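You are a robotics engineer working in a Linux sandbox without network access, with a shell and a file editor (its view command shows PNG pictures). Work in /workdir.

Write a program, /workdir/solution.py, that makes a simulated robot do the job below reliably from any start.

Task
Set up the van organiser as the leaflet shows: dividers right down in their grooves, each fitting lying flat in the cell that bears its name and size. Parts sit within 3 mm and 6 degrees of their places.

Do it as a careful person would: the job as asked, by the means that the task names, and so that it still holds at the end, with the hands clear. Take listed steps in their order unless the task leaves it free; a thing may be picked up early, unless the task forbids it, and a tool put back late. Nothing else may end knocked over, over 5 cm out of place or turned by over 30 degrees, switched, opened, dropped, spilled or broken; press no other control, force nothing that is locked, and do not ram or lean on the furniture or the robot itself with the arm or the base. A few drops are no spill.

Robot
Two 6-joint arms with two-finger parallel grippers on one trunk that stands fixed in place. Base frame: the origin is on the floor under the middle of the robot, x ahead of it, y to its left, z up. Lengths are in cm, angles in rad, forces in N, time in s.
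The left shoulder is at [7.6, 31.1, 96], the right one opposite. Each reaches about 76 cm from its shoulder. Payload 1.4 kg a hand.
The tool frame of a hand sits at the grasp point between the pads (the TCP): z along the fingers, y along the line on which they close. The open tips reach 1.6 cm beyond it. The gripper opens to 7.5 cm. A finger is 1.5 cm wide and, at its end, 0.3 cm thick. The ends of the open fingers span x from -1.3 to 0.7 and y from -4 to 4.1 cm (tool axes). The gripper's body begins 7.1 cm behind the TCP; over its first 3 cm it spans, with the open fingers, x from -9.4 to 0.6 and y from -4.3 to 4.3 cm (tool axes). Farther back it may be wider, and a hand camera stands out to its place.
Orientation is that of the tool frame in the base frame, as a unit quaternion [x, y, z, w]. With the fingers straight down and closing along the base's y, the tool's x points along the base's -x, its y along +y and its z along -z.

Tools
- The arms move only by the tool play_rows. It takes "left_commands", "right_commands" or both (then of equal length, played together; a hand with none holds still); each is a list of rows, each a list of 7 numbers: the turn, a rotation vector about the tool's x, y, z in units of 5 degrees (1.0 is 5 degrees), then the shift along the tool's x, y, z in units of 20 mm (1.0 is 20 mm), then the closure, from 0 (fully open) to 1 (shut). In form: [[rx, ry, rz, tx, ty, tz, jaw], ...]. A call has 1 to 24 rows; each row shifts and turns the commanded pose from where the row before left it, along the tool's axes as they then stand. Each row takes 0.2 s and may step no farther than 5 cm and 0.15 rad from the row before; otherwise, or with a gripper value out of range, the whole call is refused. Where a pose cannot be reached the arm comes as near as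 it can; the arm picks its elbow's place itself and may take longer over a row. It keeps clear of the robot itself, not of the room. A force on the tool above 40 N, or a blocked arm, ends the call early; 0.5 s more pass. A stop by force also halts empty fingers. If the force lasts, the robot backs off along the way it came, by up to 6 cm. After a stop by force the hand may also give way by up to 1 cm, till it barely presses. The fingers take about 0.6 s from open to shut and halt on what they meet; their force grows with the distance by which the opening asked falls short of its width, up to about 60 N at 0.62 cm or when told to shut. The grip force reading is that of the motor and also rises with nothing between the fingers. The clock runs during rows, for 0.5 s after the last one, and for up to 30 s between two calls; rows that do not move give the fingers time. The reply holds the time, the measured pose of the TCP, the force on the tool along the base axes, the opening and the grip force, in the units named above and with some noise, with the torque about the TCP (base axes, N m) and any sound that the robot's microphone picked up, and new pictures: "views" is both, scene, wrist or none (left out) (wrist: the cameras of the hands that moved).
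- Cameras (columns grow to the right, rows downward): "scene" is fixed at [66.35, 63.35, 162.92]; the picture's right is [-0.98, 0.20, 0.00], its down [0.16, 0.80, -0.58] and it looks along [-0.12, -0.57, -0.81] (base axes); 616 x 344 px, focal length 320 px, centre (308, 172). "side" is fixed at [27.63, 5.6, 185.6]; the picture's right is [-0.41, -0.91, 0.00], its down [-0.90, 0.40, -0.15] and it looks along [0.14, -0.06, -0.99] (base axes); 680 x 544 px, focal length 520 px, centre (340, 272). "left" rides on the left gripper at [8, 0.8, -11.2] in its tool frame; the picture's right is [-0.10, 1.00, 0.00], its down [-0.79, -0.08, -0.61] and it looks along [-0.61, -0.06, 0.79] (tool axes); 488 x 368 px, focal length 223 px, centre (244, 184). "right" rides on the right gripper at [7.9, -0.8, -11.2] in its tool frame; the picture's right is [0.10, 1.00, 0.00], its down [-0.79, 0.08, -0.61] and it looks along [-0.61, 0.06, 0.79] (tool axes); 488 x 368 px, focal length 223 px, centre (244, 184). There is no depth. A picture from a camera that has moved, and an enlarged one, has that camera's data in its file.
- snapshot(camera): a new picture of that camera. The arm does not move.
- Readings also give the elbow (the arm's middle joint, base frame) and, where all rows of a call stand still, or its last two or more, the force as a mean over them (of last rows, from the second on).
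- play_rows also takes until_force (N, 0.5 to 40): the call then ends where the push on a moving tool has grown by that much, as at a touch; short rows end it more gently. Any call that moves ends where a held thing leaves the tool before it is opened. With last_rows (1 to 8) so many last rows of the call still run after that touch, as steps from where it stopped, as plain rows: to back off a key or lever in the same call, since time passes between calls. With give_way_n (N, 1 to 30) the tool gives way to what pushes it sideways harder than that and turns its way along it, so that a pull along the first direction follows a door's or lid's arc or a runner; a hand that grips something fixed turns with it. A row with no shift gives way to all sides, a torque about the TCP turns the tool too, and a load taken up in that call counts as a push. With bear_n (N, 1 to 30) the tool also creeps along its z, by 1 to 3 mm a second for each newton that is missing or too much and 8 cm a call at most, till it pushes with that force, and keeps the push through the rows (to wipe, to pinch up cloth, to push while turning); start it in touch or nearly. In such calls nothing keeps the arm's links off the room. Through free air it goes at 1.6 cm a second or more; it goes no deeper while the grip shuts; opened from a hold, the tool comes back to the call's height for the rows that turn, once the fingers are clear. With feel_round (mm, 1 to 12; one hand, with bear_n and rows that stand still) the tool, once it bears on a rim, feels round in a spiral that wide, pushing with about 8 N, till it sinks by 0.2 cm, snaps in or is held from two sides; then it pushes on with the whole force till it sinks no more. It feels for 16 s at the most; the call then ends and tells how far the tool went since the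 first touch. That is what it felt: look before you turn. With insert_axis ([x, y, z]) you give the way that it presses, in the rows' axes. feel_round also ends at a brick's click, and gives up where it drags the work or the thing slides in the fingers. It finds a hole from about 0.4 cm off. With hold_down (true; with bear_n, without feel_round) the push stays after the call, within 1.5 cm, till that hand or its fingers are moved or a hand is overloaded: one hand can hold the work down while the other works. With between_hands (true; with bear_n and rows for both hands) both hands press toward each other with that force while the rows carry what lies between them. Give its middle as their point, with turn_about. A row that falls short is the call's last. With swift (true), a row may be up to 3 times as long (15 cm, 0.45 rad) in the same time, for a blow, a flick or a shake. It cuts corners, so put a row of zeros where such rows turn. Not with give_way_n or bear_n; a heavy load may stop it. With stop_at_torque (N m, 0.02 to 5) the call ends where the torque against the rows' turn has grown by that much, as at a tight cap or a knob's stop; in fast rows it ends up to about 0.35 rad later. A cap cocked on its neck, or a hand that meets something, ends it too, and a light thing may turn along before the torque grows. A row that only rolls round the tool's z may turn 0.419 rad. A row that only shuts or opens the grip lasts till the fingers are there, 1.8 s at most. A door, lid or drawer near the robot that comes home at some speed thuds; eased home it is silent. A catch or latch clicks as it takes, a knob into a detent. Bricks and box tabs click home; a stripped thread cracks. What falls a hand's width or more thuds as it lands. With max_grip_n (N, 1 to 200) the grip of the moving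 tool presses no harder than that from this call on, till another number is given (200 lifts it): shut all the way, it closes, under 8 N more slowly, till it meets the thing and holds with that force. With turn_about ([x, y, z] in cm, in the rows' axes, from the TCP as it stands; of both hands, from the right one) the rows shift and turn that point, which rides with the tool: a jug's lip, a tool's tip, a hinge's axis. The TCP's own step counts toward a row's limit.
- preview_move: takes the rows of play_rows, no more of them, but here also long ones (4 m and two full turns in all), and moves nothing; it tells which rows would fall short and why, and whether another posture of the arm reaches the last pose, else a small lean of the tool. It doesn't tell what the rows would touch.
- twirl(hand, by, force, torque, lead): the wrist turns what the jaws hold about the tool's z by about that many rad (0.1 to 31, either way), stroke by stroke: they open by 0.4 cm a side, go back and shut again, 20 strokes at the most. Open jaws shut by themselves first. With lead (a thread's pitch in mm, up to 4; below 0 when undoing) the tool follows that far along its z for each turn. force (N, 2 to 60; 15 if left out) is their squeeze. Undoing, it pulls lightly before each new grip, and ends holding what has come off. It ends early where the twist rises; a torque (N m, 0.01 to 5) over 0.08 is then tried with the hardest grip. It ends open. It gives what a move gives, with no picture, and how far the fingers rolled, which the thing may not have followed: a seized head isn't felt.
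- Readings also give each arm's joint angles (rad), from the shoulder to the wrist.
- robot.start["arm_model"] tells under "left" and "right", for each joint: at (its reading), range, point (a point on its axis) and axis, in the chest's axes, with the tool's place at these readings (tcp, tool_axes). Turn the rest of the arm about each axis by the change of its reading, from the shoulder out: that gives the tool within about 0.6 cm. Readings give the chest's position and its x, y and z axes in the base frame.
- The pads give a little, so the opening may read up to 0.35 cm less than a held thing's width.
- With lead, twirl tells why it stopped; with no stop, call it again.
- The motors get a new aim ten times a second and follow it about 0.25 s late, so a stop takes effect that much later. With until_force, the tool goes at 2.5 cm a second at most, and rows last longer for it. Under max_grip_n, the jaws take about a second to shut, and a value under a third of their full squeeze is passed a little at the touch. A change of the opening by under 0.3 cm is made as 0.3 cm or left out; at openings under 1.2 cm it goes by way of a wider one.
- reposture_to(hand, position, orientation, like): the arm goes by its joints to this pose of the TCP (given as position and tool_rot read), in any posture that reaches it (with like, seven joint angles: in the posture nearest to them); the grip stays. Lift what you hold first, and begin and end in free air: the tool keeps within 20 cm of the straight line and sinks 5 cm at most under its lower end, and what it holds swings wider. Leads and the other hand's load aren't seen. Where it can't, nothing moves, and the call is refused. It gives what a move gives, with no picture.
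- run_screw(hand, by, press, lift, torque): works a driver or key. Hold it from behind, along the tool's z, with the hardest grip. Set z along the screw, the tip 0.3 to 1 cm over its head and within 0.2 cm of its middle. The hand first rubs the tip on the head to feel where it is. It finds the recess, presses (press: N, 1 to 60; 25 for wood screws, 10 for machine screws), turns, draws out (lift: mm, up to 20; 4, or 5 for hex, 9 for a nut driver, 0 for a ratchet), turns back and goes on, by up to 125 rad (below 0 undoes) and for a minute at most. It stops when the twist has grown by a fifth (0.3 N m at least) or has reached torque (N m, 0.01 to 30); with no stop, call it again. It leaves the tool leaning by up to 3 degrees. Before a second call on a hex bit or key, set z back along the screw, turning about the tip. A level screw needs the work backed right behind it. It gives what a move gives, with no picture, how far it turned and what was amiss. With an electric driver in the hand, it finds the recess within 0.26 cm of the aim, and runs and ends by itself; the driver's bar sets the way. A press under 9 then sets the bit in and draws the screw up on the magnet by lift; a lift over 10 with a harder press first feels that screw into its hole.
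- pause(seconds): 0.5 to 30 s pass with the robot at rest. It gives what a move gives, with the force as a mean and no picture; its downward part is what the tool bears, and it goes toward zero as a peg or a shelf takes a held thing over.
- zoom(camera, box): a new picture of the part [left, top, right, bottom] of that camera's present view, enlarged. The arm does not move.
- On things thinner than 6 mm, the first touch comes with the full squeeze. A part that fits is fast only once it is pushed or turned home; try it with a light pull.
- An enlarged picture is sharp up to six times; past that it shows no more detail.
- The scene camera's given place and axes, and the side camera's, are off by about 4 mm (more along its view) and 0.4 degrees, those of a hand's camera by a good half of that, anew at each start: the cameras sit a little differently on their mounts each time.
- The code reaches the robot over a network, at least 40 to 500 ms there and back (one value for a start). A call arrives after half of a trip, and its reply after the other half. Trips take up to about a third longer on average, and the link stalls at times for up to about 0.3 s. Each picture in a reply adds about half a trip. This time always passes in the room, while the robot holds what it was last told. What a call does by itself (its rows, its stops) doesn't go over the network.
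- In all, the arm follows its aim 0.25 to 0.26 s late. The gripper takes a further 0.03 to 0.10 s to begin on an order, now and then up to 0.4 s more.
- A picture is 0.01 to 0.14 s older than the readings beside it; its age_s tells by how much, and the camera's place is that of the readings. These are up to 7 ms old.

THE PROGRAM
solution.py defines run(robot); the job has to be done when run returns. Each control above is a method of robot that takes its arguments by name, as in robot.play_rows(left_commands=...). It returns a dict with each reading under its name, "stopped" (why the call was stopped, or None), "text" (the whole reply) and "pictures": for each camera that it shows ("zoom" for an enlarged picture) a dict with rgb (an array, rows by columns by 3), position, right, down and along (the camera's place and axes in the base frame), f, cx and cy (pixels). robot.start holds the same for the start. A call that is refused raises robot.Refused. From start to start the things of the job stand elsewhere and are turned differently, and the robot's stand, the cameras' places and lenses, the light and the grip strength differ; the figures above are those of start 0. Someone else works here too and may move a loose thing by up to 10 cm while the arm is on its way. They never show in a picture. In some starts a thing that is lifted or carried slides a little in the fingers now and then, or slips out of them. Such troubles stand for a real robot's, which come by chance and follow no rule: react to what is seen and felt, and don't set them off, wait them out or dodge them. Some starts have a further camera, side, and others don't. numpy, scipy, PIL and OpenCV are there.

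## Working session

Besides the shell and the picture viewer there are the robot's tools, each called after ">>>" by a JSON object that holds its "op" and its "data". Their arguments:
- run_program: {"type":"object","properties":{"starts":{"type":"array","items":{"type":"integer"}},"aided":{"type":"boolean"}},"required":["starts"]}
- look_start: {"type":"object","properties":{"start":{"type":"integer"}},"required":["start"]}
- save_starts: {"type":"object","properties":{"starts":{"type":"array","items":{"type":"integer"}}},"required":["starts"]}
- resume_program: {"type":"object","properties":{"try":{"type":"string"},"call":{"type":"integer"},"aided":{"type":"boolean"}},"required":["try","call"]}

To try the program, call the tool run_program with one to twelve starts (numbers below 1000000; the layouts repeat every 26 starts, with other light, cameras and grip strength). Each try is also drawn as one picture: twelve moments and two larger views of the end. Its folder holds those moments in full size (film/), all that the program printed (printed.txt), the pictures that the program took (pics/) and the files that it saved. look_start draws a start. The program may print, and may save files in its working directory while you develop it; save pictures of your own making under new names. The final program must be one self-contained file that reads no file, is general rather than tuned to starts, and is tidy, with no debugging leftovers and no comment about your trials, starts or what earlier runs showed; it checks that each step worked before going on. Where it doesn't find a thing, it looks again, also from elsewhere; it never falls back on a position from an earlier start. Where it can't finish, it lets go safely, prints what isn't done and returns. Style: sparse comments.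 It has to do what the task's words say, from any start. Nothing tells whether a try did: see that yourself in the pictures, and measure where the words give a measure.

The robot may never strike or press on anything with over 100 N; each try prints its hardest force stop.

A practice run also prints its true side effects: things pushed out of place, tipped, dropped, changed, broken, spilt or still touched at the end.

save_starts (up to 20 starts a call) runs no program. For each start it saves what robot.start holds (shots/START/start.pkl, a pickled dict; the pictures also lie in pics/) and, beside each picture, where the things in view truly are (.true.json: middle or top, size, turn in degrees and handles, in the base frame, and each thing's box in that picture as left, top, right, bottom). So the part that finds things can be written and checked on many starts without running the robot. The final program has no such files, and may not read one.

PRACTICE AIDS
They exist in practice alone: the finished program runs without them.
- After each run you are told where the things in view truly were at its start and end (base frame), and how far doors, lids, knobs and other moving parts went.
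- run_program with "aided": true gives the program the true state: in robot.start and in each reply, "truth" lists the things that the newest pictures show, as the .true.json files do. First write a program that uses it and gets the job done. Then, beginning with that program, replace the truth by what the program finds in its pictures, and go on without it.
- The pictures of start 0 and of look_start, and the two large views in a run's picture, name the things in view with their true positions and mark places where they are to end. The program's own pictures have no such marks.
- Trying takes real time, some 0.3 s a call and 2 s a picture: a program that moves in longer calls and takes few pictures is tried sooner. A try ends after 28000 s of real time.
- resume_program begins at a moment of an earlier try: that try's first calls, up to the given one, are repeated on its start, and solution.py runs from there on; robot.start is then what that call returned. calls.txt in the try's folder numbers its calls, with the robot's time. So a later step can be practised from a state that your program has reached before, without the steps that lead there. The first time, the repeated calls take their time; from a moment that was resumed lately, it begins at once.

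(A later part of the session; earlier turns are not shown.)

```bash
cd /workdir; sed -n 625,730p solution.py; sed -n 1830,2156p solution.py
```

```text
            self.load.pose = self.tool @ self.grip

    def send(self, aims, rest=1, **options):
        """Plays rows through the given joint aims."""
        rows, marks, pose = [], [], forward(self.aim, self.side)
        for aim in np.clip(np.reshape(aims, (-1, 6)), LIMITS[:, 0] + 0.004, LIMITS[:, 1] - 0.004):
            far, turn = gap(pose, forward(aim, self.side))
            count = int(max(far / 4.2, turn / 0.13)) + 1
            marks += list(np.linspace(self.aim, aim, count + 1)[1:])
            for goal in forward(np.array(marks[-count:]), self.side):
                d = untwist(inv(pose) @ goal)
                rows.append([*map(float, np.r_[np.degrees(d[3:]) / 5, d[:3] / 2]), self.closure])
                pose = goal
            self.aim = aim
        rows += [[0.0] * 6 + [self.closure]] * rest
        marks += [self.aim] * rest
        for i in range(0, len(rows), 24):
            reply = self.robot.play_rows(**{self.name + '_commands': rows[i:i + 24]}, **options)
            self.read(reply)
            self.carry()
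            mark, short = marks[i:i + 24][-1], any('out of reach' in key for key in reply)
            if reply['stopped'] or short:
                self.reset(self.q + self.lag.mean(0))
                if reply['stopped']:
                    self.twin.reset(self.twin.aim)
                if reply['stopped'] or (len(rows) > rest and np.abs(mark - self.q).max() > 0.1):
                    raise Trouble('the arm was stopped')
            if self.load and not self.holding:
                self.aim = mark
                raise Trouble(f'the {self.load.name} has slipped out')

    def reset(self, aim):
        """Sets the commanded pose, from which rows count. It is unknown at the start and, for both hands, after a stop."""
        pose = forward(aim, self.side)
        try:
            self.read(self.robot.reposture_to(hand=self.name, position=pose[:3, 3].tolist(), like=np.insert(aim, 2, 0).tolist(),
                                              orientation=Rotation.from_matrix(pose[:3, :3]).as_quat().tolist()))
            self.astray = False
        except self.robot.Refused as refusal:
            self.astray = True
        self.aim = aim
        self.carry()

    def follow(self, path, free=True, **options):
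        """Goes through the joint readings in path, one to a row."""
        path = np.vstack([self.q, path])
        middle, half = self.lag.mean(0), (self.lag[1] - self.lag[0]) / 2
        push = np.clip((self.aim - self.q - middle) / half, -1, 1)
        aims = []
        for a, b in zip(path, path[1:]):
            new = np.clip(push + (b - a) / rad(0.06), -1, 1)
            if not aims and np.abs(new - push).max() > 0.5:
                aims.append(a + middle + half * np.clip(new, np.minimum(push, -0.7), np.maximum(push, 0.7)))
            push = new
            aims.append(b + middle + half * push)
        self.send(aims, **options)
        if free:
            lag = self.aim - self.q
            for k, sign in enumerate((-1, 1)):
                went = (sign * (self.q - path[0]) > rad(0.4)) & (sign * push > 0.99)
                self.lag[k] += 0.4 * went * (1 - stretch(self.q) ** 0.4) * np.clip(lag - self.lag[k], -rad(1), rad(1))

    def line(self, goal, step=1.0, **options):
        start = self.tool
        far, turn = gap(start, goal)
        count = int(max(far, turn * 20) / step) + 1
        self.follow(self.joints(between(start, goal, np.arange(1, count + 1) / count)), **options)

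    def swing(self, q, **options):
        far, turn = gap(forward(self.q, self.side), forward(q, self.side))
        count = int(max(far / 2.6, turn / 0.09, np.abs(q - self.q).max() / 0.1)) + 3
        t = (1 - np.cos(np.pi * np.arange(1, count + 1) / count)) / 2
        self.follow(self.q + t[:, None] * (q - self.q), **options)
        if self.astray:
            self.reset(self.aim)

    def relax(self):
        """The hand dips when a straight elbow begins to bend, so that is done slowly and higher up."""
        if self.q[2] < 0.57:
            self.swing(self.q + [0, -0.07, 0, 0.07, 0, 0])
            self.follow(np.linspace(self.q, bent(self.q), 19)[1:], rest=5)

    def open_to(self, width, rest=2, **options):
        self.closure = float(np.clip(1 - width / 7.5, 0, 1))
        self.send([], rest, **options)

    def nudge(self, goal, point, slack, limit):
        """One small correction of the tool's point towards goal, by as few joints as will do.

        slack is the error that does not matter: along x, y, z and about them. True if no more than that was left.
        """
        poses = self.model.tool(self.q + np.r_[np.zeros((1, 6)), np.eye(6) * 1e-4], self.lean)
        miss = np.c_[apply(goal, point[None]) - apply(poses, point[None])[:, 0],
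                     rotvec(goal[:3, :3] @ np.swapaxes(poses[:, :3, :3], 1, 2))] / slack
        if np.abs(miss[0]).max() < 1:
            return True
        if norm(miss[0, :3] * slack[:3]) > limit or norm(miss[0, 3:] * slack[3:]) > limit / 12:
            raise Trouble('the hand met something')
        J = (miss[0] - miss[1:]).T / 1e-4
        sets = np.array(list(itertools.product((0, 1), repeat=6))[1:])
        A = J * sets[:, None]
        At = np.swapaxes(A, 1, 2)
        dq = np.linalg.solve(At @ A + np.eye(6) * 100, (At @ miss[0])[..., None])[..., 0]
        scatter = ((J * rad(0.17)) ** 2).sum(0)
        cost = ((miss[0] - dq @ J.T) ** 2).sum(1) + sets @ (0.6 * scatter + 0.03)
        cost += 1e3 * (joint_room(self.q + dq) < 0.005)
    def opening(self, arm, tool, away, width, part):
        """As wide as the fingers can open here with room to spare."""
        tools = moved(tool, np.outer((0, 1, 2), away))
        rooms = [clearance(self.solids(part), tools, hand_balls(width + play, arm.side), 0.3).min() + 0.01 * play
                 for play in (PLAY, 1.4, 2.0)]
        return min(7.5, width + (PLAY, 1.4, 2.0)[np.argmax(rooms)])

    def home_in(self, arm, part, edgewise):
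        """Corrects the pose of a part that the hand is about to take."""
        view, others = self.look_closely(arm, part), self.solids(part)
        if part.kind == 'divider':
            pose, share = fit_part(part, part.pose, [view], others, YELLOW, FACE_ON if edgewise else EDGE_ON)
        else:
            pose, share = best_fit(fit_part(part, part.pose, [view], others, s, NUDGED) for s in (FINE, ROUGH[2:] + FINE))
        if share < part.PROOF - 0.1:
            raise Trouble(f'the {part.name} has gone')
        self.correct(part, pose)

    def pick(self, part, move):
        arm, grasp, planned = move.arm, move.grasp, part.pose
        tips = apply(grasp.pose, 1.2 * EZ[None])
        edgewise = part.kind == 'divider' and grasp.width > 1

        def stance(back, up=0):
            """The planned grasp, following the part's place and heading but not its slant."""
            turn = rot(EZ * rotvec(part.pose[:3, :3] @ planned[:3, :3].T)[2]) @ planned[:3, :3]
            R = turn @ grasp.pose[:3, :3]
            return frame(R, apply(part.pose, tips)[0] - 1.2 * R[:, 2] + back * turn @ grasp.away + up * EZ)

        self.use(arm)
        width = self.opening(arm, stance(0), planned[:3, :3] @ grasp.away, grasp.span, part)
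        arm.closure = 1 - width / 7.5
        self.travel(arm, arm.joints(stance(2.5, 2.5)))
        for back in (2.5, 0):
            self.home_in(arm, part, edgewise)
            room = clearance(self.solids(part), stance(0)[None], hand_balls(width, arm.side))[0]
            if room < -0.2 or gap(planned, part.pose)[1] > 0.15 or joint_room(arm.joints(stance(0))) < 0.01:
                raise Trouble(f'the {part.name} lies differently')
            arm.line(stance(back), 0.7)
            arm.settle(stance(back), EZ, tries=4 if back else 6)
        there = arm.settle(stance(0), EZ, (0.3, 0.3, 0.25, 0.05, 0.05, 0.04), 6)
        if not there and (np.abs(arm.tool - stance(0))[:3, 3] > (0.8, 0.8, 0.45)).any():
            raise Trouble('the hand met something')
        if edgewise:
            arm.settle(stance(0), EZ, (0.15, 0.15, 0.2, 0.012, 0.012, 0.03), 6)
            arm.line(stance(-0.7), 0.25, free=False)
        arm.open_to(0, max_grip_n=25 if edgewise else 200)
        if not max(0.07, grasp.width - 0.5) < arm.width < grasp.width + (0.04 if grasp.width < 3 else 0.3):
            arm.open_to(width)
            raise Trouble(f'the {part.name} was missed')
        grip = inv(arm.tool) @ part.pose @ frame(p=tips[0]) @ flat(0, 0, 0, grasp.skew) @ frame(p=-tips[0])
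        arm.take(part, moved(grip, -EY * apply(grip, tips * (part.kind != 'coupling'))[0, 1]))
        giver, low = arm.twin, arm.tool
        if giver.load:
            giver.load = None
            giver.open_to(giver.width + 2)
            giver.line(giver.tool @ flat(0, 0, -5))
            self.use(arm)
        self.rise(arm)
        if part.kind == 'divider' and self.in_tray(planned) and planned[2, 3] < RIM:
            self.look(arm)
            if self.tray_lost:
                arm.line(low, 0.5, free=False)
                raise Trouble('the divider is stuck in the tray')

    def rise(self, arm):
        """Straight up, till the fingers and what they hold are over the tray's rim."""
        part = arm.load
        lowest = min(s.bounds[0, 2] for s in part.solids(part.pose)) if part else arm.tool[2, 3] - 1.6
        if lowest < FLOOR + LIFT:
            arm.line(moved(arm.tool, EZ * max(1.5, FLOOR + LIFT - lowest)))

    def fit_held(self, arm, views, tries):
        """The first good fit of the held part by ever wider searches, or else the best."""
        part = arm.load
        pose, share, others = part.pose, 0.0, self.solids(part)
        for stages, spread in tries:
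            if share < part.PROOF + 0.12:
                fit = fit_part(part, part.pose, views, others, stages, spread, inv(arm.grip) @ flat(0, 0, 1.2))
                pose, share = fit if fit[1] > share + 0.1 else (pose, share)
        return pose, share

    def check_grip(self, arm):
        """Whether the hand's own camera shows the fitting about where it was in the fingers."""
        part = arm.load
        pose, share = self.fit_held(arm, [self.look_closely(arm, part)], [(FINE, GRIPPED / 2), (FINE, GRIPPED)])
        if share > part.PROOF:
            arm.take(part, inv(arm.tool) @ pose)
        return share > part.PROOF

    def check_from_side(self, arm):
        """Sees with the other hand how the part sits in the fingers."""
        part = arm.load
        if part.kind == 'divider':
            self.look(arm)
            views, tries = [], [(stages + YELLOW[2:], IN_PLANE) for stages in ([], ROUGH)]
        else:
            views, tries = [self.look_closely(arm, part)], [(FINE, GRIPPED), (ROUGH + FINE, 3 * GRIPPED), (2 * ROUGH + FINE, SWUNG)]
        views.append(self.look_closely(arm.twin, part, guide=False))
        pose, share = self.fit_held(arm, views, tries)
        if share > part.PROOF - 0.1:
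            arm.take(part, inv(arm.tool) @ pose)

    def lay(self, arm, part, place, careful):
        def stance(up):
            return moved(place() @ inv(arm.grip), up * EZ)

        arm.line(stance(0.9), 0.7)
        if not self.check_grip(arm) and careful:
            raise Trouble(f'the {part.name} has slid in the fingers')
        arm.line(stance(0.1), 0.5)
        arm.settle(stance(0.04), apply(arm.grip, part.middle[None])[0], (0.06, 0.06, 0.08, 0.03, 0.03, 0.02))
        if part.pose[2, 3] > place()[2, 3] + 0.6:
            raise Trouble(f'the {part.name} does not go down')

    def slot(self, arm, part, place):
        """The near corner goes in first and up to its wall, so that the far corner clears the other wall."""
        near = -np.sign(place()[:3, 0] @ self.tray[:3, 0])
        corners = Divider.HALF * [[near, 0, -1], [-near, 0, -1]]

        def stance(depth, shift, lean):
            turn = frame(rot(EY * near * rad(lean)), corners[0] + [near * shift, 0, RIM - FLOOR - depth])
            return place() @ turn @ flat(*-corners[0]) @ inv(arm.grip)

        arm.line(stance(-0.5, -0.2, 5), 0.5)
        self.check_from_side(arm)
        point = apply(arm.grip, corners)[0]
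        arm.settle(stance(-0.3, -0.2, 5), point, (0.08, 0.06, 0.15, 0.03, 0.012, 0.012))
        for depth, shift, lean, tries in ((0.4, -0.2, 5, 2), (0.42, 0.12, 5, 2), (1.3, 0.18, 5, 0), (2.3, 0.2, 0, 0)):
            goal = stance(depth, shift, lean)
            arm.line(goal, 0.3, free=False)
            arm.settle(goal, point, (0.12, 0.15, 0.12, 0.04, 0.02, 0.02), tries, limit=1.2)
            arm.settle(goal, point, (0.24, 0.22, 0.35, 0.04, 0.03, 0.02), 3 * (depth < 2), limit=1.2)
            short = apply(arm.tool, point[None])[0] - apply(goal, point[None])[0]
            if depth < 2 and (short[2] > 0.7 or abs(short[1]) > 0.4):
                raise Trouble('the divider is not in its groove')
        self.check_from_side(arm)
        ends = apply(inv(place()) @ part.pose, corners) - corners
        if np.abs(ends[:, 1]).max() > 0.3 or ends[:, 2].max() > 2.6:
            raise Trouble('the divider is not in its groove')

    def stages(self, part, cells=True):
        """Places where a part can wait."""
        if part.kind != 'divider':
            places = free_places(part, self.solids(part), self.arms, self.tray, self.rng)
            elsewhere = norm(places[:, :2, 3] - part.pose[:2, 3], axis=1) > 5 * bool(part.failed)
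            return [place for place in places[elsewhere] if cells or not self.in_tray(place)]
        places = self.tray @ np.array([groove(-1, y) for y in SPARE_GROOVES])
        return places[clearance(self.shapes(self.parts, part), places, part.balls) > 0.5]

    def place_for_grip(self, arm, grasp, places):
        """The best of the places for the held part as it sits in the fingers, or None."""
        part = arm.load
        held = Grasps(inv(arm.grip)[None], grasp.away[None], np.array([grasp.width - 0.4]), 0)
        options = [place @ turn for place in places for turn in part.turns]
        solids = self.solids(part)
        best = cheapest([grasp_costs(arm, held, moved(place, 0.15 * EZ), solids, 0.01)[0] for place in options], 1)
        return options[best[0]] if len(best) else None

    def place(self, part, move):
        """Sets the held part down as planned or, if that won't work, wherever it can wait."""
        arm, spot, tray = move.arm, move.place, move.tray

        def place():
            return self.tray @ inv(tray) @ spot if self.in_tray(spot) else spot

        for attempt in range(7):
            try:
                self.find_tray([arm])
                if attempt > 3 or self.place_for_grip(arm, move.grasp, [place()]) is None:
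                    spare = self.place_for_grip(arm, move.grasp, self.stages(part))
                    spot, tray = (spot, tray) if spare is None else (spare, self.tray)
                    self.use(arm)
                self.travel(arm, arm.joints(moved(place() @ inv(arm.grip), (LIFT + 0.3) * EZ)))
                in_view = part.kind != 'divider' and self.check_grip(arm)
                if part.kind == 'coupling' or not in_view:
                    side = unit(EZ - 1.1 * arm.side * self.tray[:3, 1])
                    self.aim([arm.twin], part.pose[:3, 3] - 1.8 * EZ, (29, 33, 38, 25), side=side)
                    self.check_from_side(arm)
                if self.place_for_grip(arm, move.grasp, [place()]) is None and attempt < 2:
                    raise Trouble(f'the {part.name} has slid in the fingers')
                self.slot(arm, part, place) if part.kind == 'divider' else self.lay(arm, part, place, in_view and attempt < 1)
                break
            except Trouble as trouble:
                if not arm.holding:
                    raise trouble
                self.rise(arm)
        else:
            raise Trouble(f'the {part.name} could not be set down')
        away = place()[:3, :3] @ move.grasp.away
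        arm.load, part.pose = None, place()
        if part.kind != 'divider':
            arm.open_to(arm.width + 0.4, rest=5)  # a gap so small that nothing rolls away
        arm.open_to(self.opening(arm, arm.tool, away, move.grasp.width, part))
        arm.line(moved(arm.tool, 2.5 * away), 0.7)
        self.rise(arm)

    def let_go(self):
        """Lowers whatever is held till it touches, opens and brings the hands up."""
        for arm in self.arms:
            with contextlib.suppress(Trouble):
                if arm.holding:
                    steps = moved(arm.tool, -np.outer(np.arange(0.25, 25, 0.25), EZ))
                    free = clearance(self.solids(arm.load), steps, arm.balls()) > 0
                    arm.line(steps[free.argmin()], 0.5, free=False)
            with contextlib.suppress(Trouble):
                if arm.load:
                    if not arm.holding:
                        self.lose(arm.load)
                    arm.load = None
                    arm.open_to(arm.width + PLAY)
                self.rise(arm)

    def hold_out(self, part):
        """Takes a fallen divider in any way and holds it upright in the air for the other hand."""
        g, solids = part.makeshift, self.solids(part)
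        costs = np.array([wariness(part, arm, g) + grasp_costs(arm, g, part.pose, solids) for arm in self.arms])
        if not np.isfinite(costs.min()):
            raise Trouble('the hands cannot get at the divider')
        k, i = np.unravel_index(costs.argmin(), costs.shape)
        giver, taker = self.arms[k], self.arms[1 - k]
        part.failed.append((giver, g[i].pose))
        self.pick(part, Move(arm=giver, grasp=g[i]))
        q = plan_handover(giver, taker, self.obstacles(giver), self.rng)
        if q is None:
            raise Trouble('the divider cannot be handed over')
        self.travel(giver, q)
        if not self.inspect(part):
            raise Trouble('the divider has slid in the fingers')

    def shift(self, part, direct=True):
        """One pick and place, towards the part's target."""
        def plan():
            return plan_move(self.arms, part, self.tray @ part.target, self.solids(part), self.stages(part, direct), direct)

        move = plan()
        if part.kind == 'divider' and move.arm is None and abs(part.pose[2, 2]) < 0.97:
            self.hold_out(part)
            move = plan()
        elif part.kind != 'divider' and move.cost > 10:
            add_grasps(self.arms, part, self.solids(part), self.rng)
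            move = plan()
        part.hemmed_in = move.arm is None
        if part.hemmed_in:
            raise Trouble(f'the hands cannot get at the {part.name}')
        move.tray = self.tray
        part.failed.append((move.arm, move.grasp.pose))
        self.pick(part, move)
        self.place(part, move)
        part.failed.pop()
        part.detours = move.detour * (part.detours + 1)

    def in_the_way(self, part):
        """A stray part that lies in this one's place or, where the hands have no room, beside it or its place."""
        for other in self.parts:
            if other is not part and other.pose is not None and not self.in_place(other):
                at_target, beside = clearance(self.shapes([other]), np.array([self.tray @ part.target, part.pose]), part.balls, 9)
                if at_target < -0.1 or (part.hemmed_in and other.kind != 'divider' and min(at_target, beside) < 4):
                    part.hemmed_in = False
                    return other
        return None

    def in_place(self, part, share=1.0):
        """Whether a part is within that share of the allowed error."""
        if part.pose is None:
            return False
        targets = self.tray @ part.target @ part.turns
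        target = targets[gap(targets, part.pose)[1].argmin()]
        off = apply(inv(target) @ part.pose, part.middle[None])[0] - part.middle
        return norm(off) < 0.3 * share and gap(target, part.pose)[1] < rad(6) * share

    def locate(self, part):
        if self.clock > PATIENCE:
            raise Hopeless('it is taking too long')
        self.find_tray(self.arms)
        return (part.pose is not None and self.inspect(part)) or self.search(part)

    def set_aside(self, part):
        for _ in range(3):
            try:
                return self.locate(part) and self.shift(part, direct=False)
            except Trouble as trouble:
                self.let_go()

    def is_done(self, part, share):
        """Whether a part is seen in its place. One that seems only just off gets a second look."""
        return any(self.locate(part) and self.in_place(part, share) for k in range(2) if k == 0 or self.in_place(part, 2.2))

    def put(self, part, share):
        """Looks and moves by turns till the part is seen in its place. Returns how many moves it began."""
        for moves in range(9):
            try:
                if self.is_done(part, max(share, min(0.9, 0.42 + 0.07 * moves))) or part.pose is None or moves == 8:
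                    break
                other = self.in_the_way(part)
                self.set_aside(other) if other else self.shift(part)
            except Trouble as trouble:
                self.let_go()
        return moves

    def work(self):
        self.survey()
        for part in self.fittings:
            with contextlib.suppress(Trouble):
                if part.kind == 'coupling' and self.locate(part) and abs(part.pose[2, 0]) > 0.1:
                    self.set_aside(part)
        for share in (0.66, 0.8, 0.85, 0.9):
            if not sum(self.put(part, share) for part in self.parts):
                break

    def finish(self):
        self.let_go()
        for arm in self.arms:
            with contextlib.suppress(Trouble):
                self.park(arm)
        left = [part.name for part in self.parts if not self.in_place(part)]
        print('Not in place: ' + ', '.join(left) if left else 'All dividers and fittings are in place.')


def run(robot):
    job = Job(robot)
    try:
        job.work()
    except Exception as trouble:
        print(f'Stopped: {trouble}.')
    job.finish()
```

```bash
cd /workdir; sed -n 495,540p runs/042_start277/calls.txt; ls runs/042_start277/pics | wc -l; ls runs/042_start277/pics | grep png | sed -n 1,400p | tr '\n' ' '
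```

```text
495 896.7 s play_rows
496 898.7 s play_rows
497 902.5 s play_rows
498 903.3 s play_rows
499 903.6 s zoom
500 909.1 s play_rows
501 909.9 s play_rows
502 910.1 s zoom
503 915.7 s play_rows
504 916.5 s play_rows
505 916.7 s zoom
506 919.0 s play_rows
507 919.8 s play_rows
508 920.6 s play_rows
509 920.8 s zoom
510 923.0 s play_rows
511 924.2 s play_rows
512 926.4 s play_rows
513 927.4 s play_rows
514 928.2 s reposture_to
515 929.1 s reposture_to
516 930.3 s play_rows
517 935.7 s play_rows
518 936.5 s play_rows
519 937.4 s play_rows
520 939.9 s play_rows
521 940.7 s play_rows
522 946.5 s play_rows
523 947.5 s play_rows
524 948.3 s play_rows
525 951.5 s play_rows
526 952.3 s play_rows
527 956.3 s play_rows
528 957.1 s play_rows
529 962.5 s play_rows
530 963.4 s play_rows
531 963.5 s zoom
532 970.0 s play_rows
533 971.0 s play_rows
534 971.9 s play_rows
535 972.0 s zoom
536 974.3 s play_rows
537 975.1 s play_rows
538 975.9 s play_rows
539 976.1 s zoom
540 978.4 s play_rows
770
000_left.png 000_right.png 000_scene.png 000_side.png 005_right.png 008_right.png 010_right.png 014_right.png 018_right.png 023_right.png 025_right.png 028_right.png 030_right.png 033_right.png 036_right.png 039_right.png 047_left.png 050_left.png 053_left.png 057_left.png 060_left.png 064_left.png 067_left.png 069_left.png 072_left.png 074_left.png 077_left.png 082_left.png 087_right.png 088_zoom.png 091_right.png 092_zoom.png 095_right.png 096_zoom.png 1002_right.png 1003_zoom.png 1005_right.png 1006_zoom.png 1009_right.png 100_right.png 1010_zoom.png 1012_right.png 1013_zoom.png 1015_right.png 1016_zoom.png 1019_right.png 101_zoom.png 1020_zoom.png 1022_right.png 1023_zoom.png 1025_right.png 1027_zoom.png 1029_right.png 1030_zoom.png 1032_right.png 1033_zoom.png 1035_right.png 1036_zoom.png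 1038_right.png 1039_zoom.png 1041_right.png 1042_zoom.png 1044_right.png 1045_zoom.png 1048_right.png 1049_zoom.png 1051_right.png 1052_zoom.png 1054_right.png 1055_zoom.png 1057_right.png 1058_zoom.png 1060_right.png 1061_zoom.png 1063_right.png 1064_zoom.png 1066_right.png 1067_zoom.png 1069_right.png 1070_zoom.png 109_right.png 110_zoom.png 114_right.png 115_zoom.png 116_left.png 117_zoom.png 119_right.png 120_zoom.png 130_left.png 131_zoom.png 134_left.png 135_zoom.png 137_left.png 138_zoom.png 144_right.png 145_zoom.png 151_right.png 152_zoom.png 164_right.png 165_left.png 166_zoom.png 168_right.png 169_left.png 170_zoom.png 184_right.png 185_left.png 186_zoom.png 193_right.png 194_zoom.png 197_right.png 198_zoom.png 202_left.png 203_zoom.png 205_left.png 207_zoom.png 211_right.png 212_zoom.png 214_right.png 215_zoom.png 227_right.png 228_left.png 230_zoom.png 232_right.png 233_left.png 234_zoom.png 243_right.png 244_left.png 245_zoom.png 253_right.png 254_zoom.png 258_right.png 259_zoom.png 264_left.png 265_zoom.png 267_left.png 268_zoom.png 272_left.png 273_zoom.png 278_left.png 279_zoom.png 286_left.png 287_right.png 288_zoom.png 290_left.png 291_right.png 292_zoom.png 310_left.png 311_right.png 312_zoom.png 319_right.png 320_zoom.png 323_right.png 324_zoom.png 328_left.png 329_zoom.png 332_left.png 333_zoom.png 337_left.png 338_zoom.png 341_left.png 342_zoom.png 352_left.png 353_right.png 354_zoom.png 356_left.png 357_right.png 358_zoom.png 379_left.png 380_right.png 381_zoom.png 388_right.png 389_zoom.png 392_right.png 393_zoom.png 396_left.png 397_zoom.png 400_left.png 401_zoom.png 403_left.png 404_zoom.png 406_left.png 407_zoom.png 416_left.png 417_right.png 418_zoom.png 420_left.png 421_right.png 422_zoom.png 441_left.png 442_right.png 443_zoom.png 449_right.png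 450_zoom.png 454_right.png 455_zoom.png 458_left.png 459_zoom.png 461_left.png 462_zoom.png 464_left.png 465_zoom.png 469_left.png 470_zoom.png 480_left.png 481_right.png 482_zoom.png 484_left.png 485_right.png 486_zoom.png 499_left.png 500_right.png 501_zoom.png 507_right.png 508_zoom.png 512_right.png 513_zoom.png 515_right.png 516_zoom.png 519_right.png 520_zoom.png 522_right.png 523_zoom.png 533_right.png 534_zoom.png 537_right.png 538_zoom.png 549_right.png 550_zoom.png 552_right.png 553_zoom.png 555_right.png 556_zoom.png 559_right.png 560_zoom.png 571_right.png 573_right.png 576_right.png 578_right.png 580_right.png 582_right.png 583_zoom.png 586_right.png 587_zoom.png 590_right.png 591_zoom.png 599_right.png 600_zoom.png 602_right.png 603_zoom.png 618_right.png 619_zoom.png 624_left.png 625_zoom.png 629_left.png 630_zoom.png 634_left.png 635_zoom.png 648_left.png 649_zoom.png 651_left.png 652_zoom.png 655_left.png 656_zoom.png 658_left.png 659_zoom.png 669_left.png 670_zoom.png 675_right.png 676_zoom.png 678_right.png 679_zoom.png 687_right.png 688_zoom.png 690_right.png 691_zoom.png 706_right.png 707_zoom.png 709_right.png 710_zoom.png 713_right.png 714_zoom.png 717_right.png 718_zoom.png 725_right.png 726_zoom.png 729_right.png 730_zoom.png 731_left.png 732_zoom.png 734_right.png 735_zoom.png 748_right.png 749_zoom.png 751_right.png 752_zoom.png 754_right.png 755_zoom.png 760_right.png 761_zoom.png 767_right.png 768_zoom.png 770_right.png 771_zoom.png 778_right.png 779_zoom.png 781_right.png 782_zoom.png 786_right.png 787_zoom.png 793_right.png 794_zoom.png 800_right.png 801_zoom.png 803_right.png 804_zoom.png 807_right.png 808_zoom.png 810_right.png 811_zoom.png 820_right.png 821_zoom.png 823_right.png 824_zoom.png 827_right.png 828_zoom.png 831_right.png 832_zoom.png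 839_right.png 840_zoom.png 842_right.png 843_zoom.png 854_right.png 855_zoom.png 858_right.png 859_zoom.png 861_right.png 862_zoom.png 869_right.png 870_zoom.png 872_right.png 873_zoom.png 881_right.png 882_zoom.png 884_right.png 885_zoom.png 887_right.png 888_zoom.png 891_right.png 892_zoom.png 897_right.png 898_zoom.png 900_right.png 901_zoom.png 918_right.png 919_zoom.png 921_right.png 922_zoom.png 925_right.png 926_zoom.png 928_right.png 929_zoom.png 935_right.png 936_zoom.png 938_right.png 939_zoom.png 950_right.png 951_zoom.png 955_left.png 956_zoom.png 958_left.png 959_zoom.png 961_left.png 962_zoom.png 974_left.png 975_zoom.png 977_left.png 978_zoom.png 979_right.png 980_zoom.png 982_left.png 983_zoom.png 995_right.png 996_zoom.png 998_right.png 999_zoom.png 
```

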